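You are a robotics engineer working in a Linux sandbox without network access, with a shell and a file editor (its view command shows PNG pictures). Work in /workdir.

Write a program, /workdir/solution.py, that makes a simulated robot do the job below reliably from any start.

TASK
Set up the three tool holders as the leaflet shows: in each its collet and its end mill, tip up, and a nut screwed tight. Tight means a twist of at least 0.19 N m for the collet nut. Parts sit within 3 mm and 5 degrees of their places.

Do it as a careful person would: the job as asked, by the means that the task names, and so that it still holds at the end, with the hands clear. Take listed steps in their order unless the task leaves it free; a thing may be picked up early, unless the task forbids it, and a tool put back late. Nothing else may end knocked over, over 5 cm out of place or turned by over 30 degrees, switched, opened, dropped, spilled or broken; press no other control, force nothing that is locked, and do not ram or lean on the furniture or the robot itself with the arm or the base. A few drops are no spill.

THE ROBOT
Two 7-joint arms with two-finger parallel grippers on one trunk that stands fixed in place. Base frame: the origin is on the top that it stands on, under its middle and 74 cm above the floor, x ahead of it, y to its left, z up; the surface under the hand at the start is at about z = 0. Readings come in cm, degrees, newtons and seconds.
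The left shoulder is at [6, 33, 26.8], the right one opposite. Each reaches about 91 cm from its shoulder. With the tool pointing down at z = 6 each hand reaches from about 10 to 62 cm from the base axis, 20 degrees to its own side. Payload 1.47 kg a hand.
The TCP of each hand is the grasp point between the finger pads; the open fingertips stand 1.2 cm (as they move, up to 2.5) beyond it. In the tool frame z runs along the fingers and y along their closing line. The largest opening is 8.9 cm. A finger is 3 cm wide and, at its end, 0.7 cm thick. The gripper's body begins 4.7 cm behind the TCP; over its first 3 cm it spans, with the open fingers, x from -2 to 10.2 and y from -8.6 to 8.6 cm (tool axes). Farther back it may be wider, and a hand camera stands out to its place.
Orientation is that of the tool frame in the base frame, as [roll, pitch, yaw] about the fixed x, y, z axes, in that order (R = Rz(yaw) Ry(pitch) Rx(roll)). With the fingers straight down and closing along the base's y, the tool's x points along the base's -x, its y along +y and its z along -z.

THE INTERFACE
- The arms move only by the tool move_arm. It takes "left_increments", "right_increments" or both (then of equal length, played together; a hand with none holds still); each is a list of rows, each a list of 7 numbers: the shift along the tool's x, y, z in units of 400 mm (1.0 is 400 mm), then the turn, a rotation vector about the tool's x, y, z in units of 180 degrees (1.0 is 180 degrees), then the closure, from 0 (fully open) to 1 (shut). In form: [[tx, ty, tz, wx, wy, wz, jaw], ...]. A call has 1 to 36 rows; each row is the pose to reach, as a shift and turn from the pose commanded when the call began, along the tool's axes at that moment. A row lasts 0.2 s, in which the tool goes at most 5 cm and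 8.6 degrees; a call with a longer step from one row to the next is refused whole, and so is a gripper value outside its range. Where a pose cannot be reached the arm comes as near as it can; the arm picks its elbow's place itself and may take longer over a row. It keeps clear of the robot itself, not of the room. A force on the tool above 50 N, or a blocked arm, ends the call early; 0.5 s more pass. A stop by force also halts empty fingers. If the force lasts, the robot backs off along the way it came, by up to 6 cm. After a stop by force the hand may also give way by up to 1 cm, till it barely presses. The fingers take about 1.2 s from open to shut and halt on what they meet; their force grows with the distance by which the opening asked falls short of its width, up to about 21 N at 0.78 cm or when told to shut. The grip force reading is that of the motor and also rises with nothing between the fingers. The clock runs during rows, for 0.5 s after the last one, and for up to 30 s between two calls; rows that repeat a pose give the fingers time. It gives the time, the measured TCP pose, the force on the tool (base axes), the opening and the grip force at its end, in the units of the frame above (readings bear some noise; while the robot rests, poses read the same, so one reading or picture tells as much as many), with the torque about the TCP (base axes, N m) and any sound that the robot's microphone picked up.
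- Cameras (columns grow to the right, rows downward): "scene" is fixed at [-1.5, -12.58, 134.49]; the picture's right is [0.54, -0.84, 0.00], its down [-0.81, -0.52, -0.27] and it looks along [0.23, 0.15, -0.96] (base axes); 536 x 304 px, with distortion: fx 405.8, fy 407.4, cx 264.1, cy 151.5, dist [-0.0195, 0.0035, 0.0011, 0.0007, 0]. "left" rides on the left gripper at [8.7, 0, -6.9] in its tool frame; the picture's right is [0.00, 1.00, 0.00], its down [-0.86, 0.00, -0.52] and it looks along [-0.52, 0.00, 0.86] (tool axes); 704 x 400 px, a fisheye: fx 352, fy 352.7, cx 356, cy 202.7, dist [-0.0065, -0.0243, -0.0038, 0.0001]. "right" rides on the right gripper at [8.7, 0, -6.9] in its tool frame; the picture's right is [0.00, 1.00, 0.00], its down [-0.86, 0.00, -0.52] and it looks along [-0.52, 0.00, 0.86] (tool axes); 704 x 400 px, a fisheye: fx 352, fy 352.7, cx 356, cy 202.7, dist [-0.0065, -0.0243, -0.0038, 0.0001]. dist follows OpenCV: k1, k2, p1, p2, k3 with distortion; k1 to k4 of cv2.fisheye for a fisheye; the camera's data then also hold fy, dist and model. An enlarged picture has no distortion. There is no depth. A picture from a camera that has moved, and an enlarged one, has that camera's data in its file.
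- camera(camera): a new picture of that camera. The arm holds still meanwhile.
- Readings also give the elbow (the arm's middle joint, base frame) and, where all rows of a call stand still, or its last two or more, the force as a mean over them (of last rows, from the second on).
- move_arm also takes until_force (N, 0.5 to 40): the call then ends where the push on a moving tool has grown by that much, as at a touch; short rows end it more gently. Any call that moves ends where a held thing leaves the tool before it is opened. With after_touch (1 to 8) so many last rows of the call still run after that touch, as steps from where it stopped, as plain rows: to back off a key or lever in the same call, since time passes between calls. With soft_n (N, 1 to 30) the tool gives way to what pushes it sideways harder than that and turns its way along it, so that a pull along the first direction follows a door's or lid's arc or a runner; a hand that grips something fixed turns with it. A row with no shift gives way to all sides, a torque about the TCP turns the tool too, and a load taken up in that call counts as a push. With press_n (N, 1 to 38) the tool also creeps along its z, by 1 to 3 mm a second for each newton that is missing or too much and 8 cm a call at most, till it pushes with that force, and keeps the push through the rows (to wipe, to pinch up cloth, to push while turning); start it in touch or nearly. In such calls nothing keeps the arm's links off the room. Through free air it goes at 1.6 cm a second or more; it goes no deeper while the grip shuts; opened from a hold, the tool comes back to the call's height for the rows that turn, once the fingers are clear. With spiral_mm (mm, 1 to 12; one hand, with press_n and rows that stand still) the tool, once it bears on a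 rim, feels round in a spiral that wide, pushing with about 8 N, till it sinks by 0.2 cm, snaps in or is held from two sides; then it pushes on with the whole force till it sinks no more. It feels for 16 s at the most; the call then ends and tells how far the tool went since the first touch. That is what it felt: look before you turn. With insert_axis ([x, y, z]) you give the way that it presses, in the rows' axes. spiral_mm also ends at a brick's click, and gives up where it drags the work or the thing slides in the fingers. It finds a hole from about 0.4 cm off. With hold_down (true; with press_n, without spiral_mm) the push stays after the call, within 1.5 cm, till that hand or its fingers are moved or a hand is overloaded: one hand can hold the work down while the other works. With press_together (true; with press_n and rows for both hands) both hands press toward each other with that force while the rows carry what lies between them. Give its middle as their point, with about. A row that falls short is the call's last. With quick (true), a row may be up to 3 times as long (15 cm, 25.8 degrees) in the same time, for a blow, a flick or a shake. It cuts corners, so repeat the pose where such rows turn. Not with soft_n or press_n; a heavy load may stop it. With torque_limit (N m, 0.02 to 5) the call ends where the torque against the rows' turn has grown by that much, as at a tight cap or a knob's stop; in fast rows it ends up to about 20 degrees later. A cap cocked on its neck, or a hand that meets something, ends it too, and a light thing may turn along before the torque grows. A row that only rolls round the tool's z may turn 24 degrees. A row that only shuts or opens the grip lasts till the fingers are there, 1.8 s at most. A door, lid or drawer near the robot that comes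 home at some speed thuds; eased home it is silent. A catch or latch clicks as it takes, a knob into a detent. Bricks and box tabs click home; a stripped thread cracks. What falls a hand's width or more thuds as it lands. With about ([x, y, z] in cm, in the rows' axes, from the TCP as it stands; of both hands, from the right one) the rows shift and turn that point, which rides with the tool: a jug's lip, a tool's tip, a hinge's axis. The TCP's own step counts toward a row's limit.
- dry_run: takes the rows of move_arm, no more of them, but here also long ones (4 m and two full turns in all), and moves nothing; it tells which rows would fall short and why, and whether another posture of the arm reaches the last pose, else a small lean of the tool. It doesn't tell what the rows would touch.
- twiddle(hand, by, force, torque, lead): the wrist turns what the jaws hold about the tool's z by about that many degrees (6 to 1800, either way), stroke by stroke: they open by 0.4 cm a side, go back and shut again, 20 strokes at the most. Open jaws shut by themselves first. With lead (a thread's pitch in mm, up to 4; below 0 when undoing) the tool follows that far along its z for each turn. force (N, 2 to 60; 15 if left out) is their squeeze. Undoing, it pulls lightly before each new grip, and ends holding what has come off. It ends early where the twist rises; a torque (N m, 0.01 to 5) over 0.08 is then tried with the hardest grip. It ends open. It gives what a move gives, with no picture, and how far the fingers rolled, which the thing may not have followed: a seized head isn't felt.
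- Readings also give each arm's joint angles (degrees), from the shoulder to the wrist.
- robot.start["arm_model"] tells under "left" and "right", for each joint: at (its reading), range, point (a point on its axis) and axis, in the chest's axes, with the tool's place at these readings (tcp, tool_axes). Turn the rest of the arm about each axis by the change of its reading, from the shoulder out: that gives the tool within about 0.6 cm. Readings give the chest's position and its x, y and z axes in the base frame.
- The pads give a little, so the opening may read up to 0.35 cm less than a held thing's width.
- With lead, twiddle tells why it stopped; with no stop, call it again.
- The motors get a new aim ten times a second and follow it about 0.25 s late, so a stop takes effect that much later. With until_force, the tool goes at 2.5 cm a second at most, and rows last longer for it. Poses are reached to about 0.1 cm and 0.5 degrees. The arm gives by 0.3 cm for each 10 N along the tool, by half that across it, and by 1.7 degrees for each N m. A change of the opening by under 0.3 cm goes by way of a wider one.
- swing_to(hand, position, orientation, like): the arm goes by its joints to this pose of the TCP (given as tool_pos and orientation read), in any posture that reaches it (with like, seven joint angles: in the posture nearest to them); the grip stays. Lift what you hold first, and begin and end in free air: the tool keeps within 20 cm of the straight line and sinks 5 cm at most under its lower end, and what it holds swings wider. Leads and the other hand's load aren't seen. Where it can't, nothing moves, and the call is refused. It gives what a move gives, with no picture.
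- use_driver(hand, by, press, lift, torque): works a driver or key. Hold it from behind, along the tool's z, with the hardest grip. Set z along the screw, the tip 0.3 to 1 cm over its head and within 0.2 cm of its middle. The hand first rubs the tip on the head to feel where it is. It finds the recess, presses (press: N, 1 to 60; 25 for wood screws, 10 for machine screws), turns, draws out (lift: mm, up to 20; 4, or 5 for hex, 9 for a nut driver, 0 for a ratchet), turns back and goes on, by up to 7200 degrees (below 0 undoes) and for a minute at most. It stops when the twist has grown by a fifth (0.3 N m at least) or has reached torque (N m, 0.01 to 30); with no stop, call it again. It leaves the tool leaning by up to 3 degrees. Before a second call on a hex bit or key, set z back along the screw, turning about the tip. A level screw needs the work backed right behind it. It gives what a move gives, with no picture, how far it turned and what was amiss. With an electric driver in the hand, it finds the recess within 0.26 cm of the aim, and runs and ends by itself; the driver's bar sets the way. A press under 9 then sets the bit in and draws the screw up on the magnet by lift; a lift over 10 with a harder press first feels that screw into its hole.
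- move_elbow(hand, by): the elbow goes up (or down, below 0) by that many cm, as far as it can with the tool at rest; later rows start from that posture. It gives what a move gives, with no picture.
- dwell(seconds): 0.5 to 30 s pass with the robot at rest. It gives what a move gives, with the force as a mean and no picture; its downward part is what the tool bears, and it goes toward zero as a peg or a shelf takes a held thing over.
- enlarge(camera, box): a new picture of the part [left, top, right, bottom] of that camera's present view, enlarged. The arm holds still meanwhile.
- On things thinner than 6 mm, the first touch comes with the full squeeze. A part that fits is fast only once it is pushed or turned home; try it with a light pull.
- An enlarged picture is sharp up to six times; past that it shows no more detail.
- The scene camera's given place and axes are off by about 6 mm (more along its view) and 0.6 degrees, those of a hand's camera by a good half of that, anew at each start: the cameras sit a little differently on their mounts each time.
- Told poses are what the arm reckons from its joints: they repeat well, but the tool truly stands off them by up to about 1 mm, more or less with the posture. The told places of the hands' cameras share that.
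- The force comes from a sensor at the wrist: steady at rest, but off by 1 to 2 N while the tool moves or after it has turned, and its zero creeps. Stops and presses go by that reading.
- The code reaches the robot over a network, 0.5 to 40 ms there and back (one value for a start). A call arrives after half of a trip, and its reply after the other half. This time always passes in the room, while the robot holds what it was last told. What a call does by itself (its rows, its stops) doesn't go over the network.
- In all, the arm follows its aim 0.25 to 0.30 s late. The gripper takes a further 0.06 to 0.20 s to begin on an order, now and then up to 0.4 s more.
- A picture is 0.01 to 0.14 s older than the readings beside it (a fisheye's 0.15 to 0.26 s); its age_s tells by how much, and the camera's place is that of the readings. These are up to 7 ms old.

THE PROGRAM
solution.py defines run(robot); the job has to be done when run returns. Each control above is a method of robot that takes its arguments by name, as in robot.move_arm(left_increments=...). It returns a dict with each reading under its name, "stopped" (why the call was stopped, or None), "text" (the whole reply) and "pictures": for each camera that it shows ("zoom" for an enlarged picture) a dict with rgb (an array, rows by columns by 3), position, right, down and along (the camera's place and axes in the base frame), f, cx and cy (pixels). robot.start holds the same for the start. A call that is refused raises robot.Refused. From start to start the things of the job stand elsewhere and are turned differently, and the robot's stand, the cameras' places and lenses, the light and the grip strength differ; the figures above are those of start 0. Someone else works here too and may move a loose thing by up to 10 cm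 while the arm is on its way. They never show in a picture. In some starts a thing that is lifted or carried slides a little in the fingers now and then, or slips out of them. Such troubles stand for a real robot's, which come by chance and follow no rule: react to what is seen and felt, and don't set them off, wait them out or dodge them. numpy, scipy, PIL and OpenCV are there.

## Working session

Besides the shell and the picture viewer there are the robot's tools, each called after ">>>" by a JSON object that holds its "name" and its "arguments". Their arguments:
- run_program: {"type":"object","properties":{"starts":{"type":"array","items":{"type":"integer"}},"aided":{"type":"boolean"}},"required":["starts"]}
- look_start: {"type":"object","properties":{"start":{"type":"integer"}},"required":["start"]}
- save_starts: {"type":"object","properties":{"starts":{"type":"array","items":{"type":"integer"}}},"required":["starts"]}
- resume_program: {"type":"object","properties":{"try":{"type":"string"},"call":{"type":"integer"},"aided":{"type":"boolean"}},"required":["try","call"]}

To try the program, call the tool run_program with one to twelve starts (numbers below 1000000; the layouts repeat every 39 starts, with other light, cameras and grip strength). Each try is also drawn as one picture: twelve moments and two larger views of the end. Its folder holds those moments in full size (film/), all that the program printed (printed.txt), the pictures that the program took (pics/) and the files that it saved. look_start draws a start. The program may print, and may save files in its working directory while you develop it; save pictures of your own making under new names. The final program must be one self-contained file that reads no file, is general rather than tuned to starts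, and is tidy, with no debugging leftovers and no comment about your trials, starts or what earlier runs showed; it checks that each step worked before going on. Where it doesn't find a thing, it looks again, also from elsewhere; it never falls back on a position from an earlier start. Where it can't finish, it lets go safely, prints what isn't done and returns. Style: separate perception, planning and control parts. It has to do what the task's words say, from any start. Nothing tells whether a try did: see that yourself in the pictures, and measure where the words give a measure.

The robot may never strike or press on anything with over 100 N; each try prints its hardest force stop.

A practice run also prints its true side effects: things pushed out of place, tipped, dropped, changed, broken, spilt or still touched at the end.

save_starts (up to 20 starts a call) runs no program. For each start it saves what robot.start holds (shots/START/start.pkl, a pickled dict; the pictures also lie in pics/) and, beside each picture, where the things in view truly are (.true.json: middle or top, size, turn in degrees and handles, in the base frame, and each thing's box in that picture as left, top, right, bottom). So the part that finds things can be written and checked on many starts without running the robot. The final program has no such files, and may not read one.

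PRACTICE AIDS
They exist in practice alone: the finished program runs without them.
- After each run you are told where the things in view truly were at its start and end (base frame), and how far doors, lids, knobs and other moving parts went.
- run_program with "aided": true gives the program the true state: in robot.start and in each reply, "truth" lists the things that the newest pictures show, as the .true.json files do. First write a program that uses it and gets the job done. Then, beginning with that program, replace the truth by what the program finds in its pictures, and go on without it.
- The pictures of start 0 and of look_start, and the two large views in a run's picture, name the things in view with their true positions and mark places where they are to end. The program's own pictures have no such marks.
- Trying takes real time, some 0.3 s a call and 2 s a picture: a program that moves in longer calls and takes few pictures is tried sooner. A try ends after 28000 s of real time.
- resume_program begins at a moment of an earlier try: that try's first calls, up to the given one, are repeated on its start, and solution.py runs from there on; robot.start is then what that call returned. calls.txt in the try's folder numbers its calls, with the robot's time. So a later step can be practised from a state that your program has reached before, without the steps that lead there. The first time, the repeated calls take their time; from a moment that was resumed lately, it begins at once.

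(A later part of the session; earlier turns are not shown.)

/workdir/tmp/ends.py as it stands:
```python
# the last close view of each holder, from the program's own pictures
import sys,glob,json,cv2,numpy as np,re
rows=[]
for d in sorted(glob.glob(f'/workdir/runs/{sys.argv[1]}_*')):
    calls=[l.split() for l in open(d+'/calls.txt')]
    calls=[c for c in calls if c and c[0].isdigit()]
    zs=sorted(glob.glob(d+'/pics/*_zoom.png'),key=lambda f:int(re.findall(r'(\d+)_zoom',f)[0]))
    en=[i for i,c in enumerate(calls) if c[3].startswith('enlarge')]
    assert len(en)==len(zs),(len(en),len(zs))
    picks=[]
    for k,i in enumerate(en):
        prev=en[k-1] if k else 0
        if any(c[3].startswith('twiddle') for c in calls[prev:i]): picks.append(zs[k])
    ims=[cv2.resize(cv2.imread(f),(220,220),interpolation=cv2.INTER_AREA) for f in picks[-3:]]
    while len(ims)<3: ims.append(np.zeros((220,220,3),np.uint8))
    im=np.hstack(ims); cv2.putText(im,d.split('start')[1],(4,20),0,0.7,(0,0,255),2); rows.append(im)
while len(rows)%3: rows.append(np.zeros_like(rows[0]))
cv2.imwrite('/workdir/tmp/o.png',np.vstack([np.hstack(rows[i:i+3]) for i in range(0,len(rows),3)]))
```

View /workdir/tmp/o.png

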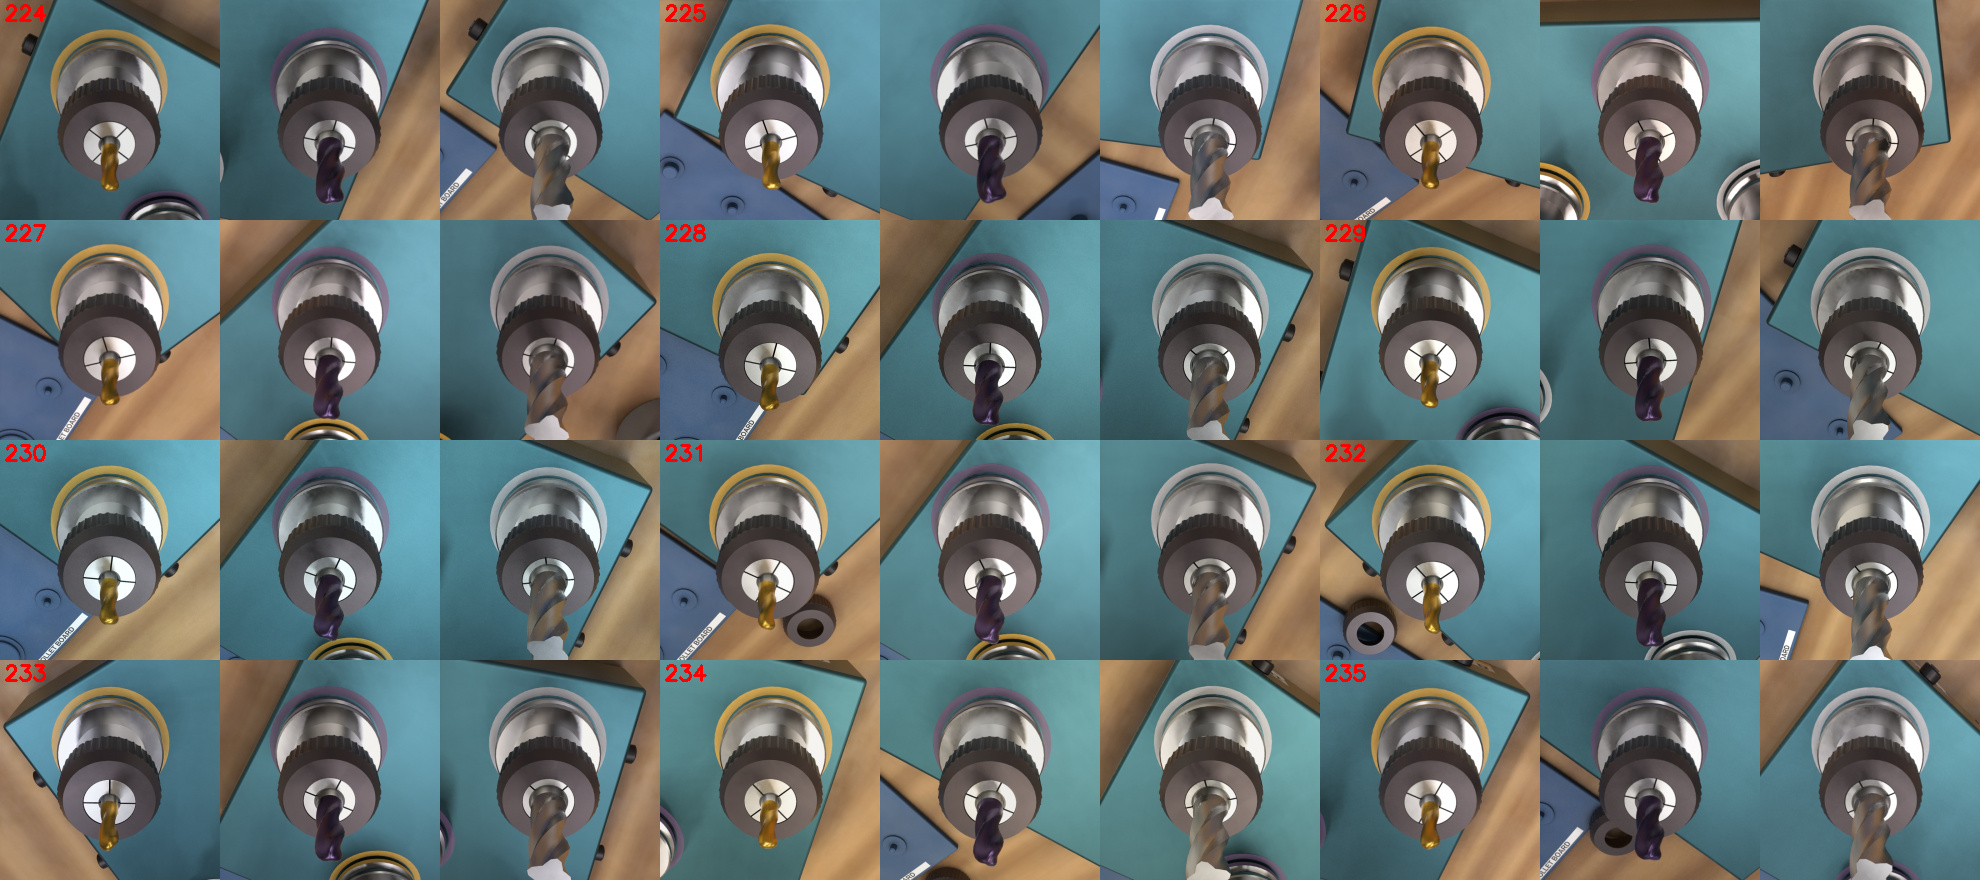

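>>> {"name": "run_program", "arguments": {"starts": [236,237,238,239,240,241,242,243,244,245,246,247]}}

```text
start 236: the program ran to its end; ended at 892 s after 628 calls; force stops 0; side effects: none; picture: runs/031_start236/film.png
truly, at the start (base frame, cm): setting block middle [29.8, 0.7, 6.7], turned 79.0 degrees; small collet middle [49.6, -1.4, 2.1], turned -93.0 degrees; small end mill middle [26.0, -21.4, 4.6], turned -87.0 degrees; medium collet middle [19.2, 22.2, 2.1], turned 3.0 degrees; medium end mill middle [33.1, -24.0, 5.0], turned -87.0 degrees; large collet middle [46.4, 19.4, 2.1], turned 17.0 degrees; large end mill middle [40.3, -26.6, 5.4], turned -87.0 degrees; collet nut middle [20.3, 29.5, 1.5], turned 16.0 degrees; collet nut middle [34.0, 21.1, 1.9], turned 54.0 degrees; collet nut middle [46.3, 28.8, 1.6], turned 135.0 degrees; leaflet middle [65.4, 5.1, 13.3], turned -87.0 degrees; end mill board middle [32.7, -24.0, 1.7], turned -87.0 degrees; collet board middle [33.5, 25.5, 0.9], turned -90.0 degrees
truly, at the end (base frame, cm): setting block middle [29.8, 0.7, 6.7], turned 79.0 degrees; small collet middle [31.7, -8.3, 12.4], turned -97.0 degrees; small end mill middle [26.0, -21.4, 4.6], turned -87.0 degrees; medium collet middle [4.8, 2.8, 1.5], turned -135.0 degrees; medium end mill middle [33.1, -24.0, 5.0], turned -87.0 degrees; large end mill middle [40.3, -26.6, 5.4], turned -87.0 degrees; collet nut middle [20.3, 29.5, 1.5], turned 16.0 degrees; collet nut middle [34.0, 21.1, 1.9], turned 54.0 degrees; collet nut middle [46.3, 28.8, 1.6], turned 135.0 degrees; collet board middle [33.5, 25.5, 0.9], turned -90.0 degrees; end mill board middle [32.7, -24.0, 1.7], turned -87.0 degrees; grey t-shirt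 middle [61.4, 40.2, 5.4], its own corners (two of the hem, then the upper outer ends) [[58.5, 31.4, 0.2], [60.3, 36.2, 0.1], [67.5, 29.9, 1.7], [65.7, 33.0, 0.5]], the middle of its top edge [61.9, 43.2, 9.8], 10% lying open; blue t-shirt middle [61.9, -39.3, 4.4], its own corners (two of the hem, then the upper outer ends) [[61.8, -27.0, 0.2], [62.6, -41.2, 0.1], [52.3, -29.1, 0.1], [67.6, -32.1, 0.1]], the middle of its top edge [58.5, -52.9, 0.5], 13% lying open
small collet: it has slipped out of the fingers
medium collet: it has slipped out of the fingers
Giving up: the medium collet is not found
Not done: the small holder lacks its end mill; the small holder lacks its nut; the medium holder lacks its collet; the medium holder lacks its end mill; the medium holder lacks its nut; the large holder lacks its end mill; the large holder lacks its nut; the nut of the small holder is not tight; the nut of the medium holder is not tight; the nut of the large holder is not tight

start 237: the program ran to its end; ended at 838 s after 384 calls; force stops 0; side effects: none; picture: runs/031_start237/film.png
truly, at the start (base frame, cm): setting block middle [27.4, 5.1, 6.7], turned -166.0 degrees; small collet middle [28.7, 41.0, 2.1], turned 39.0 degrees; small end mill middle [26.4, -16.4, 4.6], turned -86.0 degrees; medium collet middle [46.3, 42.9, 2.1], turned -74.0 degrees; medium end mill middle [33.6, -18.9, 5.0], turned -86.0 degrees; large collet middle [48.9, 11.7, 2.1], turned 34.0 degrees; large end mill middle [40.8, -21.4, 5.4], turned -86.0 degrees; collet nut middle [30.0, 31.4, 2.0], turned 76.0 degrees; collet nut middle [18.9, 26.6, 1.1], turned 66.0 degrees; collet nut middle [38.2, 30.4, 1.9], turned 57.0 degrees; blue t-shirt middle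 [61.9, -34.3, 4.4], its own corners (two of the hem, then the upper outer ends) [[61.8, -22.0, 0.2], [62.6, -36.2, 0.1], [52.3, -24.1, 0.1], [67.6, -27.1, 0.1]], the middle of its top edge [58.5, -47.9, 0.5], 13% lying open; end mill board middle [33.2, -18.9, 1.7], turned -86.0 degrees; leaflet middle [64.7, 11.9, 13.3], turned -95.0 degrees; collet board middle [33.5, 30.5, 0.9], turned -90.0 degrees
truly, at the end (base frame, cm): setting block middle [27.4, 5.1, 6.7], turned -166.0 degrees; large collet middle [18.3, 6.6, 12.4], turned 4.0 degrees; large end mill middle [18.2, 6.6, 14.9], turned -34.0 degrees; collet nut middle [18.3, 6.6, 13.3], turned 31.0 degrees; collet board middle [33.5, 30.5, 0.9], turned -90.0 degrees; end mill board middle [33.2, -18.9, 1.7], turned -86.0 degrees; grey t-shirt middle [61.3, 45.2, 5.4], its own corners (two of the hem, then the upper outer ends) [[58.5, 36.4, 0.2], [60.3, 41.2, 0.1], [67.5, 34.9, 1.7], [65.7, 38.0, 0.5]], the middle of its top edge [61.8, 48.1, 9.8], 10% lying open; blue t-shirt middle [61.9, -34.3, 4.4], its own corners (two of the hem, then the upper outer ends) [[61.8, -22.0, 0.2], [62.6, -36.2, 0.1], [52.3, -24.1, 0.1], [67.6, -27.1, 0.1]], the middle of its top edge [58.5, -47.9, 0.5], 13% lying open
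All three holders are set up and tight.

start 238: the program ran to its end; ended at 986 s after 474 calls; force stops 0; side effects: none; picture: runs/031_start238/film.png
truly, at the start (base frame, cm): setting block middle [27.4, -6.2, 6.7], turned -5.0 degrees; small collet middle [45.3, -3.2, 2.1], turned 160.0 degrees; small end mill middle [28.8, -26.4, 4.6], turned -91.0 degrees; medium collet middle [49.6, -10.1, 2.1], turned -177.0 degrees; medium end mill middle [35.8, -29.5, 5.0], turned -91.0 degrees; large collet middle [17.5, 10.9, 2.1], turned 89.0 degrees; large end mill middle [42.7, -32.5, 5.4], turned -91.0 degrees; collet nut middle [22.7, 31.1, 1.5], turned 142.0 degrees; collet nut middle [34.3, 32.0, 1.1], turned -165.0 degrees; collet nut middle [46.0, 18.1, 1.6], turned 39.0 degrees; leaflet middle [63.4, -3.2, 13.3], turned -89.0 degrees; collet board middle [33.5, 20.5, 0.9], turned -90.0 degrees; end mill board middle [35.4, -29.4, 1.7], turned -91.0 degrees; blue t-shirt middle [61.9, -44.3, 4.4], its own corners (two of the hem, then the upper outer ends) [[61.8, -32.0, 0.2], [62.6, -46.2, 0.1], [52.3, -34.1, 0.1], [67.6, -37.1, 0.1]], the middle of its top edge [58.5, -57.9, 0.5], 13% lying open
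truly, at the end (base frame, cm): setting block middle [27.4, -6.2, 6.7], turned -5.0 degrees; small end mill middle [18.6, -9.1, 14.1], turned -46.0 degrees; medium end mill middle [27.8, -0.7, 14.5], turned -41.0 degrees; large collet middle [35.6, -10.6, 12.4], turned 92.0 degrees; large end mill middle [35.6, -10.6, 14.9], turned -50.0 degrees; collet nut middle [35.6, -10.6, 13.3], turned -148.0 degrees; collet nut middle [27.9, -0.7, 13.3], turned -133.0 degrees; collet nut middle [18.6, -9.1, 13.3], turned -37.0 degrees; end mill board middle [35.4, -29.5, 1.7], turned -91.0 degrees; collet board middle [33.5, 20.5, 0.9], turned -90.0 degrees; grey t-shirt middle [61.4, 35.2, 5.4], its own corners (two of the hem, then the upper outer ends) [[58.5, 26.4, 0.2], [60.3, 31.2, 0.1], [67.5, 24.9, 1.7], [65.7, 28.0, 0.5]], the middle of its top edge [61.9, 38.2, 9.8], 10% lying open; blue t-shirt middle [61.9, -44.3, 4.4], its own corners (two of the hem, then the upper outer ends) [[61.8, -32.0, 0.2], [62.6, -46.2, 0.1], [52.3, -34.1, 0.1], [67.6, -37.1, 0.1]], the middle of its top edge [58.5, -57.9, 0.5], 13% lying open
small collet: it has slipped out of the fingers
small collet: it has slipped out of the fingers
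medium collet: it has slipped out of the fingers
All three holders are set up and tight.

start 239: the program ran to its end; ended at 1215 s after 619 calls; force stops 0; side effects: none; picture: runs/031_start239/film.png
truly, at the start (base frame, cm): setting block middle [20.9, 5.2, 6.7], turned 73.0 degrees; small collet middle [43.9, 28.2, 2.9], turned 113.0 degrees; small end mill middle [26.9, -16.5, 4.6], turned -90.0 degrees; medium collet middle [31.6, 42.1, 2.1], turned -131.0 degrees; medium end mill middle [33.9, -19.5, 5.0], turned -90.0 degrees; large collet middle [42.4, 22.4, 2.9], turned 165.0 degrees; large end mill middle [40.9, -22.5, 5.4], turned -90.0 degrees; collet nut middle [44.9, 14.3, 1.1], turned -44.0 degrees; collet nut middle [43.8, 4.4, 1.1], turned 173.0 degrees; collet nut middle [44.1, 41.8, 1.1], turned 17.0 degrees; blue t-shirt middle [61.9, -34.3, 4.4], its own corners (two of the hem, then the upper outer ends) [[61.8, -22.0, 0.2], [62.6, -36.2, 0.1], [52.3, -24.2, 0.1], [67.6, -27.2, 0.1]], the middle of its top edge [58.5, -48.0, 0.5], 13% lying open; leaflet middle [66.4, 2.8, 13.3], turned -89.0 degrees; collet board middle [33.5, 30.5, 0.9], turned -90.0 degrees; end mill board middle [33.5, -19.5, 1.7], turned -90.0 degrees; grey t-shirt middle [61.4, 45.2, 5.4], its own corners (two of the hem, then the upper outer ends) [[58.5, 36.4, 0.2], [60.3, 41.2, 0.1], [67.6, 34.9, 1.7], [65.7, 37.9, 0.5]], the middle of its top edge [61.9, 48.1, 9.8], 10% lying open
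truly, at the end (base frame, cm): setting block middle [20.9, 5.2, 6.7], turned 73.0 degrees; small end mill middle [21.9, -4.0, 14.1], turned -70.0 degrees; medium end mill middle [15.7, 6.8, 14.5], turned -37.0 degrees; large collet middle [26.9, 12.3, 12.4], turned -172.0 degrees; large end mill middle [26.9, 12.3, 14.9], turned -35.0 degrees; collet nut middle [15.6, 6.8, 13.3], turned -88.0 degrees; collet nut middle [22.0, -4.0, 13.3], turned 143.0 degrees; collet nut middle [26.9, 12.3, 13.3], turned -94.0 degrees; collet board middle [33.5, 30.5, 0.9], turned -90.0 degrees; end mill board middle [33.5, -19.5, 1.7], turned -90.0 degrees; grey t-shirt middle [61.4, 45.2, 5.4], its own corners (two of the hem, then the upper outer ends) [[58.5, 36.4, 0.2], [60.3, 41.2, 0.1], [67.6, 34.9, 1.7], [65.7, 37.9, 0.5]], the middle of its top edge [61.9, 48.1, 9.8], 10% lying open; blue t-shirt middle [61.9, -34.3, 4.4], its own corners (two of the hem, then the upper outer ends) [[61.8, -22.0, 0.2], [62.6, -36.2, 0.1], [52.3, -24.2, 0.1], [67.6, -27.2, 0.1]], the middle of its top edge [58.5, -48.0, 0.5], 13% lying open
small collet: it has slipped out of the fingers
small collet: it is not seen to sit properly in the holder
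medium collet: it has slipped out of the fingers
medium collet: it is not seen where it was
medium collet: it has slipped out of the fingers
All three holders are set up and tight.

start 240: the program ran to its end; ended at 883 s after 414 calls; force stops 0; side effects: none; picture: runs/031_start240/film.png
truly, at the start (base frame, cm): setting block middle [30.2, 5.6, 6.7], turned 16.0 degrees; small collet middle [30.6, 42.6, 2.1], turned -33.0 degrees; small end mill middle [26.9, -16.5, 4.6], turned -90.0 degrees; medium collet middle [48.7, 26.8, 2.1], turned -101.0 degrees; medium end mill middle [33.9, -19.5, 5.0], turned -90.0 degrees; large collet middle [49.0, 19.1, 2.1], turned 103.0 degrees; large end mill middle [40.9, -22.5, 5.4], turned -90.0 degrees; collet nut middle [31.6, 24.2, 2.0], turned -2.0 degrees; collet nut middle [22.4, 42.8, 1.1], turned -167.0 degrees; collet nut middle [20.6, 32.7, 1.6], turned 167.0 degrees; end mill board middle [33.5, -19.5, 1.7], turned -90.0 degrees; blue t-shirt middle [61.9, -34.3, 4.4], its own corners (two of the hem, then the upper outer ends) [[61.8, -22.0, 0.2], [62.6, -36.2, 0.1], [52.3, -24.1, 0.1], [67.6, -27.1, 0.1]], the middle of its top edge [58.5, -47.9, 0.5], 13% lying open; collet board middle [33.5, 30.5, 0.9], turned -90.0 degrees; leaflet middle [63.9, 5.0, 13.3], turned -90.0 degrees
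truly, at the end (base frame, cm): setting block middle [30.2, 5.6, 6.7], turned 16.0 degrees; small collet middle [23.0, -0.2, 12.4], turned -98.0 degrees; small end mill middle [22.9, -0.2, 14.1], turned -73.0 degrees; medium collet middle [28.7, 10.9, 12.4], turned -147.0 degrees; medium end mill middle [28.7, 10.9, 14.5], turned -60.0 degrees; large collet middle [39.4, 4.4, 12.4], turned 60.0 degrees; large end mill middle [39.4, 4.4, 14.9], turned -58.0 degrees; collet nut middle [23.0, -0.2, 13.3], turned -76.0 degrees; collet nut middle [28.7, 11.0, 13.3], turned 73.0 degrees; collet nut middle [39.3, 4.4, 13.3], turned -171.0 degrees; collet board middle [33.5, 30.5, 0.9], turned -90.0 degrees; end mill board middle [33.5, -19.5, 1.7], turned -90.0 degrees; grey t-shirt middle [61.4, 45.2, 5.4], its own corners (two of the hem, then the upper outer ends) [[58.5, 36.4, 0.2], [60.3, 41.2, 0.1], [67.5, 34.9, 1.7], [65.7, 38.0, 0.5]], the middle of its top edge [61.9, 48.2, 9.8], 10% lying open; blue t-shirt middle [61.9, -34.3, 4.4], its own corners (two of the hem, then the upper outer ends) [[61.8, -22.0, 0.2], [62.6, -36.2, 0.1], [52.3, -24.1, 0.1], [67.6, -27.1, 0.1]], the middle of its top edge [58.5, -47.9, 0.5], 13% lying open
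large collet: the fingers stand at 0.0 cm
All three holders are set up and tight.

start 241: the program ran to its end; ended at 1002 s after 458 calls; force stops 0; side effects: none; picture: runs/031_start241/film.png
truly, at the start (base frame, cm): setting block middle [32.0, -5.0, 6.7], turned -90.0 degrees; small collet middle [44.9, 33.1, 2.1], turned -39.0 degrees; small end mill middle [26.9, -26.5, 4.6], turned -90.0 degrees; medium collet middle [17.8, 5.6, 2.1], turned -41.0 degrees; medium end mill middle [33.9, -29.5, 5.0], turned -90.0 degrees; large collet middle [38.3, 10.3, 2.3], turned 17.0 degrees; large end mill middle [40.9, -32.5, 5.4], turned -90.0 degrees; collet nut middle [36.4, 29.7, 1.8], turned 36.0 degrees; collet nut middle [25.0, 31.9, 1.1], turned 123.0 degrees; collet nut middle [46.0, -2.0, 1.1], turned -174.0 degrees; leaflet middle [62.3, 1.0, 13.3], turned -87.0 degrees; end mill board middle [33.5, -29.5, 1.7], turned -90.0 degrees; blue t-shirt middle [61.9, -44.3, 4.4], its own corners (two of the hem, then the upper outer ends) [[61.8, -32.0, 0.2], [62.6, -46.2, 0.1], [52.3, -34.1, 0.1], [67.6, -37.1, 0.1]], the middle of its top edge [58.5, -57.9, 0.5], 13% lying open; collet board middle [33.5, 20.5, 0.9], turned -90.0 degrees; grey t-shirt middle [61.4, 35.2, 5.4], its own corners (two of the hem, then the upper outer ends) [[58.5, 26.4, 0.2], [60.3, 31.2, 0.1], [67.5, 24.9, 1.7], [65.7, 28.0, 0.5]], the middle of its top edge [61.9, 38.2, 9.8], 10% lying open
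truly, at the end (base frame, cm): setting block middle [32.0, -5.0, 6.7], turned -90.0 degrees; small collet middle [28.3, 3.5, 12.4], turned -84.0 degrees; small end mill middle [28.3, 3.5, 14.1], turned -45.0 degrees; medium collet middle [37.5, -5.0, 12.4], turned -26.0 degrees; medium end mill middle [37.5, -5.0, 14.5], turned -59.0 degrees; large collet middle [28.3, -13.5, 12.4], turned -66.0 degrees; large end mill middle [28.3, -13.5, 14.9], turned -47.0 degrees; collet nut middle [37.5, -5.0, 13.3], turned -110.0 degrees; collet nut middle [28.3, -13.5, 13.3], turned -158.0 degrees; collet nut middle [28.3, 3.5, 13.3], turned -127.0 degrees; end mill board middle [33.5, -29.5, 1.7], turned -90.0 degrees; collet board middle [33.5, 20.5, 0.9], turned -90.0 degrees; grey t-shirt middle [61.4, 35.2, 5.4], its own corners (two of the hem, then the upper outer ends) [[58.5, 26.4, 0.2], [60.3, 31.2, 0.1], [67.5, 24.9, 1.7], [65.7, 28.0, 0.5]], the middle of its top edge [61.9, 38.2, 9.8], 10% lying open; blue t-shirt middle [61.9, -44.3, 4.4], its own corners (two of the hem, then the upper outer ends) [[61.8, -32.0, 0.2], [62.6, -46.2, 0.1], [52.3, -34.1, 0.1], [67.6, -37.1, 0.1]], the middle of its top edge [58.5, -57.9, 0.5], 13% lying open
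medium collet: it has slipped out of the fingers
nut: it has slipped out of the fingers
All three holders are set up and tight.

start 242: the program ran to its end; ended at 877 s after 390 calls; force stops 0; side effects: none; picture: runs/031_start242/film.png
truly, at the start (base frame, cm): setting block middle [32.0, -6.8, 6.7], turned -89.0 degrees; small collet middle [20.3, 16.3, 2.1], turned -123.0 degrees; small end mill middle [27.5, -26.3, 4.6], turned -93.0 degrees; medium collet middle [46.0, 25.1, 2.1], turned -159.0 degrees; medium end mill middle [34.3, -29.6, 5.0], turned -93.0 degrees; large collet middle [33.2, 18.5, 3.0], turned -160.0 degrees; large end mill middle [41.2, -32.9, 5.4], turned -93.0 degrees; collet nut middle [48.0, 7.6, 1.1], turned -71.0 degrees; collet nut middle [35.9, 33.5, 1.1], turned -116.0 degrees; collet nut middle [19.3, 27.6, 1.1], turned 50.0 degrees; end mill board middle [33.9, -29.6, 1.7], turned -93.0 degrees; leaflet middle [64.4, -9.9, 13.3], turned -93.0 degrees; collet board middle [33.5, 20.5, 0.9], turned -90.0 degrees; blue t-shirt middle [61.9, -44.3, 4.4], its own corners (two of the hem, then the upper outer ends) [[61.8, -32.0, 0.2], [62.6, -46.2, 0.1], [52.3, -34.1, 0.1], [67.6, -37.1, 0.1]], the middle of its top edge [58.5, -57.9, 0.5], 13% lying open
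truly, at the end (base frame, cm): setting block middle [32.0, -6.8, 6.7], turned -89.0 degrees; small collet middle [28.3, 1.7, 12.4], turned -113.0 degrees; medium collet middle [37.6, -6.7, 12.4], turned 145.0 degrees; medium end mill middle [37.6, -6.7, 14.5], turned -63.0 degrees; large collet middle [28.4, -15.3, 12.4], turned -158.0 degrees; large end mill middle [28.5, -15.3, 14.9], turned -54.0 degrees; collet nut middle [28.2, 1.7, 13.3], turned -102.0 degrees; collet nut middle [37.5, -6.7, 13.3], turned 122.0 degrees; collet nut middle [28.4, -15.3, 13.3], turned 102.0 degrees; end mill board middle [33.9, -29.6, 1.7], turned -93.0 degrees; collet board middle [33.5, 20.5, 0.9], turned -90.0 degrees; grey t-shirt middle [61.4, 35.2, 5.4], its own corners (two of the hem, then the upper outer ends) [[58.5, 26.4, 0.2], [60.3, 31.2, 0.1], [67.5, 24.9, 1.7], [65.7, 28.0, 0.5]], the middle of its top edge [61.9, 38.2, 9.8], 10% lying open; blue t-shirt middle [61.9, -44.3, 4.4], its own corners (two of the hem, then the upper outer ends) [[61.8, -32.0, 0.2], [62.6, -46.2, 0.1], [52.3, -34.1, 0.1], [67.6, -37.1, 0.1]], the middle of its top edge [58.5, -57.9, 0.5], 13% lying open
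All three holders are set up and tight.

start 243: the program ran to its end; ended at 859 s after 403 calls; force stops 0; side effects: none; picture: runs/031_start243/film.png
truly, at the start (base frame, cm): setting block middle [17.6, 3.6, 6.7], turned 89.0 degrees; small collet middle [48.9, 29.4, 2.1], turned 150.0 degrees; small end mill middle [28.4, -16.4, 4.6], turned -87.0 degrees; medium collet middle [48.8, 15.5, 2.1], turned 36.0 degrees; medium end mill middle [35.5, -19.1, 5.0], turned -87.0 degrees; large collet middle [34.3, 18.6, 1.5], turned -180.0 degrees; large end mill middle [42.6, -21.7, 5.4], turned -87.0 degrees; collet nut middle [45.0, 43.2, 1.1], turned 142.0 degrees; collet nut middle [44.4, 22.0, 1.6], turned -104.0 degrees; collet nut middle [28.9, 43.2, 1.1], turned -166.0 degrees; end mill board middle [35.1, -19.1, 1.7], turned -87.0 degrees; leaflet middle [62.6, 6.1, 13.3], turned -90.0 degrees; blue t-shirt middle [61.9, -34.3, 4.4], its own corners (two of the hem, then the upper outer ends) [[61.8, -22.0, 0.2], [62.6, -36.2, 0.1], [52.3, -24.1, 0.1], [67.6, -27.1, 0.1]], the middle of its top edge [58.5, -47.9, 0.5], 13% lying open; collet board middle [33.5, 30.5, 0.9], turned -90.0 degrees
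truly, at the end (base frame, cm): setting block middle [17.6, 3.6, 6.7], turned 89.0 degrees; small collet middle [21.1, -4.9, 12.4], turned 64.0 degrees; small end mill middle [21.1, -4.9, 14.1], turned -67.0 degrees; large collet middle [21.4, 12.0, 12.4], turned 22.0 degrees; large end mill middle [21.4, 12.0, 14.9], turned -31.0 degrees; collet nut middle [21.1, -4.9, 13.3], turned 26.0 degrees; collet nut middle [21.4, 12.1, 13.3], turned 73.0 degrees; collet board middle [33.5, 30.5, 0.9], turned -90.0 degrees; end mill board middle [35.1, -19.1, 1.7], turned -87.0 degrees; grey t-shirt middle [61.3, 45.2, 5.4], its own corners (two of the hem, then the upper outer ends) [[58.5, 36.4, 0.2], [60.3, 41.2, 0.1], [67.5, 34.9, 1.7], [65.7, 38.0, 0.5]], the middle of its top edge [61.7, 48.1, 9.8], 10% lying open; blue t-shirt middle [61.9, -34.3, 4.4], its own corners (two of the hem, then the upper outer ends) [[61.8, -22.0, 0.2], [62.6, -36.2, 0.1], [52.3, -24.1, 0.1], [67.6, -27.1, 0.1]], the middle of its top edge [58.5, -47.9, 0.5], 13% lying open
All three holders are set up and tight.

start 244: the program ran to its end; ended at 843 s after 383 calls; force stops 0; side effects: none; picture: runs/031_start244/film.png
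truly, at the start (base frame, cm): setting block middle [29.2, 2.9, 6.7], turned 7.0 degrees; small collet middle [18.7, 34.4, 2.1], turned 53.0 degrees; small end mill middle [26.9, -16.5, 4.6], turned -90.0 degrees; medium collet middle [27.6, 28.4, 3.0], turned -35.0 degrees; medium end mill middle [33.9, -19.5, 5.0], turned -90.0 degrees; large collet middle [47.4, 27.3, 2.1], turned -133.0 degrees; large end mill middle [40.9, -22.5, 5.4], turned -90.0 degrees; collet nut middle [21.2, 42.6, 1.1], turned 28.0 degrees; collet nut middle [18.5, 27.9, 1.1], turned 100.0 degrees; collet nut middle [47.5, 18.0, 1.1], turned 88.0 degrees; end mill board middle [33.5, -19.5, 1.7], turned -90.0 degrees; leaflet middle [63.9, 2.4, 13.3], turned -91.0 degrees; collet board middle [33.5, 30.5, 0.9], turned -90.0 degrees
truly, at the end (base frame, cm): setting block middle [29.2, 2.9, 6.7], turned 7.0 degrees; small collet middle [21.3, -1.9, 12.4], turned 17.0 degrees; small end mill middle [21.3, -1.9, 14.1], turned -73.0 degrees; medium collet middle [28.5, 8.4, 12.4], turned -157.0 degrees; medium end mill middle [28.5, 8.3, 14.5], turned -55.0 degrees; large collet middle [38.1, 0.4, 12.4], turned 173.0 degrees; large end mill middle [38.1, 0.4, 14.9], turned -53.0 degrees; collet nut middle [28.5, 8.4, 13.3], turned -64.0 degrees; collet nut middle [38.1, 0.4, 13.3], turned 143.0 degrees; collet nut middle [21.3, -1.8, 13.3], turned 38.0 degrees; collet board middle [33.5, 30.5, 0.9], turned -90.0 degrees; end mill board middle [33.5, -19.5, 1.7], turned -90.0 degrees; grey t-shirt middle [61.4, 45.2, 5.4], its own corners (two of the hem, then the upper outer ends) [[58.5, 36.4, 0.2], [60.3, 41.2, 0.1], [67.6, 34.9, 1.7], [65.7, 37.9, 0.5]], the middle of its top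 edge [61.9, 48.1, 9.8], 10% lying open; blue t-shirt middle [61.9, -34.3, 4.4], its own corners (two of the hem, then the upper outer ends) [[61.8, -22.0, 0.2], [62.6, -36.2, 0.1], [52.3, -24.2, 0.1], [67.6, -27.2, 0.1]], the middle of its top edge [58.5, -48.0, 0.5], 13% lying open
All three holders are set up and tight.

start 245: the program ran to its end; ended at 859 s after 411 calls; force stops 0; side effects: none; picture: runs/031_start245/film.png
truly, at the start (base frame, cm): setting block middle [31.9, 0.0, 6.7], turned -90.0 degrees; small collet middle [48.6, 11.1, 2.1], turned -151.0 degrees; small end mill middle [26.9, -21.5, 4.6], turned -90.0 degrees; medium collet middle [39.9, 23.9, 2.9], turned 100.0 degrees; medium end mill middle [33.9, -24.5, 5.0], turned -90.0 degrees; large collet middle [46.8, -9.6, 2.1], turned 51.0 degrees; large end mill middle [40.9, -27.5, 5.4], turned -90.0 degrees; collet nut middle [47.7, 23.3, 1.1], turned 22.0 degrees; collet nut middle [19.5, 18.2, 1.1], turned -146.0 degrees; collet nut middle [46.7, 3.0, 1.1], turned -116.0 degrees; end mill board middle [33.5, -24.5, 1.7], turned -90.0 degrees; blue t-shirt middle [61.9, -39.3, 4.4], its own corners (two of the hem, then the upper outer ends) [[61.8, -27.0, 0.2], [62.6, -41.2, 0.1], [52.3, -29.2, 0.1], [67.6, -32.2, 0.1]], the middle of its top edge [58.5, -53.0, 0.5], 13% lying open; leaflet middle [62.9, 4.3, 13.3], turned -88.0 degrees; collet board middle [33.5, 25.5, 0.9], turned -90.0 degrees
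truly, at the end (base frame, cm): setting block middle [32.0, 0.0, 6.7], turned -90.0 degrees; small collet middle [28.3, 8.5, 12.4], turned -154.0 degrees; small end mill middle [28.3, 8.5, 14.1], turned -62.0 degrees; medium collet middle [37.5, 0.0, 12.4], turned 116.0 degrees; medium end mill middle [37.5, 0.0, 14.5], turned -54.0 degrees; large collet middle [28.3, -8.5, 12.4], turned 118.0 degrees; large end mill middle [28.3, -8.5, 14.9], turned -54.0 degrees; collet nut middle [37.5, 0.0, 13.3], turned 152.0 degrees; collet nut middle [28.3, -8.5, 13.3], turned -93.0 degrees; collet nut middle [28.3, 8.5, 13.3], turned -150.0 degrees; collet board middle [33.5, 25.5, 0.9], turned -90.0 degrees; end mill board middle [33.5, -24.5, 1.7], turned -90.0 degrees; grey t-shirt middle [61.4, 40.2, 5.4], its own corners (two of the hem, then the upper outer ends) [[58.5, 31.4, 0.2], [60.3, 36.2, 0.1], [67.6, 29.9, 1.7], [65.7, 32.9, 0.5]], the middle of its top edge [61.9, 43.1, 9.8], 10% lying open; blue t-shirt middle [61.9, -39.3, 4.4], its own corners (two of the hem, then the upper outer ends) [[61.8, -27.0, 0.2], [62.6, -41.2, 0.1], [52.3, -29.2, 0.1], [67.6, -32.2, 0.1]], the middle of its top edge [58.5, -53.0, 0.5], 13% lying open
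medium end mill: it has slipped out of the fingers
All three holders are set up and tight.

start 246: the program ran to its end; ended at 891 s after 405 calls; force stops 0; side effects: none; picture: runs/031_start246/film.png
truly, at the start (base frame, cm): setting block middle [27.7, 1.9, 6.7], turned -17.0 degrees; small collet middle [47.3, 16.5, 2.1], turned -74.0 degrees; small end mill middle [26.9, -21.5, 4.6], turned -90.0 degrees; medium collet middle [49.2, 23.6, 1.5], turned 95.0 degrees; medium end mill middle [33.9, -24.5, 5.0], turned -90.0 degrees; large collet middle [31.4, 22.3, 2.9], turned 165.0 degrees; large end mill middle [40.9, -27.5, 5.4], turned -90.0 degrees; collet nut middle [18.7, 28.1, 1.1], turned 137.0 degrees; collet nut middle [42.1, 36.8, 1.1], turned -10.0 degrees; collet nut middle [40.7, 29.6, 2.1], turned -90.0 degrees; end mill board middle [33.5, -24.5, 1.7], turned -90.0 degrees; collet board middle [33.4, 25.3, 0.9], turned -90.0 degrees; blue t-shirt middle [61.9, -39.3, 4.4], its own corners (two of the hem, then the upper outer ends) [[61.8, -27.0, 0.2], [62.6, -41.2, 0.1], [52.3, -29.1, 0.1], [67.6, -32.1, 0.1]], the middle of its top edge [58.5, -52.9, 0.5], 13% lying open; leaflet middle [64.4, -3.3, 13.3], turned -95.0 degrees
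truly, at the end (base frame, cm): setting block middle [27.7, 1.9, 6.7], turned -17.0 degrees; small collet middle [18.5, 1.0, 12.4], turned -117.0 degrees; medium collet middle [29.4, 7.3, 12.4], turned -55.0 degrees; medium end mill middle [29.4, 7.3, 14.5], turned -50.0 degrees; large collet middle [34.8, -4.1, 12.4], turned 141.0 degrees; large end mill middle [34.8, -4.1, 14.9], turned -53.0 degrees; collet nut middle [34.7, -4.1, 13.3], turned 179.0 degrees; collet nut middle [18.5, 1.0, 13.3], turned -164.0 degrees; collet nut middle [29.4, 7.2, 13.3], turned -83.0 degrees; collet board middle [33.4, 25.3, 0.9], turned -90.0 degrees; end mill board middle [33.5, -24.5, 1.7], turned -90.0 degrees; grey t-shirt middle [61.4, 40.2, 5.4], its own corners (two of the hem, then the upper outer ends) [[58.5, 31.4, 0.2], [60.3, 36.2, 0.1], [67.5, 29.9, 1.7], [65.7, 33.0, 0.5]], the middle of its top edge [61.9, 43.2, 9.8], 10% lying open; blue t-shirt middle [61.9, -39.3, 4.4], its own corners (two of the hem, then the upper outer ends) [[61.8, -27.0, 0.2], [62.6, -41.2, 0.1], [52.3, -29.1, 0.1], [67.6, -32.1, 0.1]], the middle of its top edge [58.5, -52.9, 0.5], 13% lying open
All three holders are set up and tight.

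start 247: the program ran to its end; ended at 887 s after 412 calls; force stops 0; side effects: none; picture: runs/031_start247/film.png
truly, at the start (base frame, cm): setting block middle [32.4, -8.9, 6.7], turned -93.0 degrees; small collet middle [24.8, 29.2, 2.1], turned 78.0 degrees; small end mill middle [26.9, -31.5, 4.6], turned -90.0 degrees; medium collet middle [48.8, 17.0, 1.5], turned -91.0 degrees; medium end mill middle [33.9, -34.5, 5.0], turned -90.0 degrees; large collet middle [37.6, 20.7, 2.9], turned -31.0 degrees; large end mill middle [40.9, -37.5, 5.4], turned -90.0 degrees; collet nut middle [17.1, 8.7, 1.1], turned -136.0 degrees; collet nut middle [22.7, 23.0, 1.7], turned 96.0 degrees; collet nut middle [48.1, -5.0, 1.1], turned -123.0 degrees; blue t-shirt middle [61.9, -49.3, 4.4], its own corners (two of the hem, then the upper outer ends) [[61.8, -37.0, 0.2], [62.6, -51.2, 0.1], [52.3, -39.1, 0.1], [67.6, -42.1, 0.1]], the middle of its top edge [58.5, -62.9, 0.5], 13% lying open; end mill board middle [33.5, -34.5, 1.7], turned -90.0 degrees; leaflet middle [64.9, -5.3, 13.3], turned -89.0 degrees; collet board middle [33.7, 15.3, 0.9], turned -91.0 degrees; axle nut middle [47.5, -59.0, 72.5], turned -90.0 degrees; window housing middle [54.5, -25.5, 73.6], turned -90.0 degrees
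truly, at the end (base frame, cm): setting block middle [32.4, -8.9, 6.7], turned -93.0 degrees; large collet middle [28.3, -17.2, 12.4], turned -79.0 degrees; large end mill middle [28.4, -17.2, 14.9], turned -48.0 degrees; collet nut middle [37.9, -9.1, 13.3], turned -179.0 degrees; collet nut middle [28.3, -17.2, 13.3], turned 141.0 degrees; end mill board middle [33.5, -34.5, 1.7], turned -90.0 degrees; collet board middle [33.7, 15.3, 0.9], turned -91.0 degrees; grey t-shirt middle [61.4, 30.2, 5.4], its own corners (two of the hem, then the upper outer ends) [[58.5, 21.4, 0.2], [60.3, 26.2, 0.1], [67.5, 19.9, 1.6], [65.7, 23.0, 0.5]], the middle of its top edge [61.9, 33.2, 9.8], 10% lying open; blue t-shirt middle [61.9, -49.3, 4.4], its own corners (two of the hem, then the upper outer ends) [[61.8, -37.0, 0.2], [62.6, -51.2, 0.1], [52.3, -39.1, 0.1], [67.6, -42.1, 0.1]], the middle of its top edge [58.5, -62.9, 0.5], 13% lying open
All three holders are set up and tight.
```

```bash
cd /workdir; python tmp/ends.py 031; cp tmp/o.png tmp/o_ends.png; cat tmp/pp.py; ls runs/031_start236 runs/031_start236/film; sed -n 100,175p runs/031_start236/calls.txt | awk '{printf "%s %s %s; ", $1,$2,$4}'
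```

```text
# pictures of an unlogged run between two robot times
import sys,glob,cv2,numpy as np,re
d='/workdir/runs/'+sys.argv[1]; t0,t1=map(float,sys.argv[2:4])
calls=[c for c in (l.split() for l in open(d+'/calls.txt')) if c and c[0].isdigit()]
pc=[c for c in calls if c[3].startswith(('enlarge','camera'))]
fs=sorted((f for f in glob.glob(d+'/pics/*.png') if not f.split('/')[-1].startswith('000')),key=lambda f:int(f.split('/')[-1].split('_')[0]))
assert len(fs)==len(pc),(len(fs),len(pc))
ims=[]
for c,f in zip(pc,fs):
    if t0<=float(c[1])<=t1:
        im=cv2.imread(f); im=cv2.resize(im,(int(im.shape[1]*280/im.shape[0]),280),interpolation=cv2.INTER_AREA)
        cv2.putText(im,c[1]+' '+f.split('/')[-1][:3],(4,20),0,0.6,(0,0,255),2); ims.append(im)
rows=[[]]
for im in ims:
    if sum(i.shape[1] for i in rows[-1])+im.shape[1]>1970: rows.append([])
    rows[-1].append(im)
cv2.imwrite('/workdir/tmp/o.png',np.vstack([np.pad(np.hstack(r),((0,0),(0,1970-sum(i.shape[1] for i in r)),(0,0))) for r in rows]))
print(' '.join('%s:%s'%(c[1],c[3][:2]) for c in calls if t0<=float(c[1])<=t1))
runs/031_start236:
calls.txt
film
film.png
pics
printed.txt
solution.py

runs/031_start236/film:
00_0s.png
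01_44s.png
02_71s.png
03_108s.png
04_155s.png
05_195s.png
06_281s.png
07_351s.png
08_506s.png
09_697s.png
10_779s.png
11_892s.png
100 129.7 move_arm; 101 129.7 enlarge; 102 130.7 move_arm; 103 133.1 move_arm; 104 134.4 move_arm; 105 136.2 move_arm; 106 138.1 move_arm; 107 139.7 swing_to; 108 140.8 dwell; 109 140.8 enlarge; 110 140.9 enlarge; 111 143.1 move_arm; 112 143.1 enlarge; 113 143.2 enlarge; 114 144.2 move_arm; 115 146.7 move_arm; 116 147.8 move_arm; 117 149.8 move_arm; 118 149.8 enlarge; 119 154.8 swing_to; 120 158.7 swing_to; 121 160.1 move_arm; 122 161.2 dwell; 123 161.2 enlarge; 124 161.5 camera; 125 164.1 move_arm; 126 164.1 enlarge; 127 165.2 move_arm; 128 167.5 move_arm; 129 169.1 move_arm; 130 170.8 move_arm; 131 172.8 move_arm; 132 174.3 move_arm; 133 175.4 dwell; 134 175.4 camera; 135 178.3 swing_to; 136 179.4 dwell; 137 179.4 enlarge; 138 185.0 swing_to; 139 186.1 dwell; 140 186.1 camera; 141 188.4 swing_to; 142 189.5 dwell; 143 189.5 camera; 144 191.2 swing_to; 145 192.3 dwell; 146 192.3 camera; 147 194.4 swing_to; 148 195.5 dwell; 149 195.5 camera; 150 198.1 swing_to; 151 199.2 dwell; 152 199.2 camera; 153 202.0 swing_to; 154 203.1 dwell; 155 203.1 camera; 156 204.5 swing_to; 157 205.6 dwell; 158 205.6 camera; 159 207.2 swing_to; 160 208.3 dwell; 161 208.4 camera; 162 208.7 enlarge; 163 212.9 swing_to; 164 214.0 dwell; 165 214.1 camera; 166 214.1 enlarge; 167 216.6 swing_to; 168 217.7 dwell; 169 217.8 camera; 170 217.8 enlarge; 171 226.4 swing_to; 172 227.5 dwell; 173 227.5 camera; 174 229.8 swing_to; 175 230.9 dwell; 
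```

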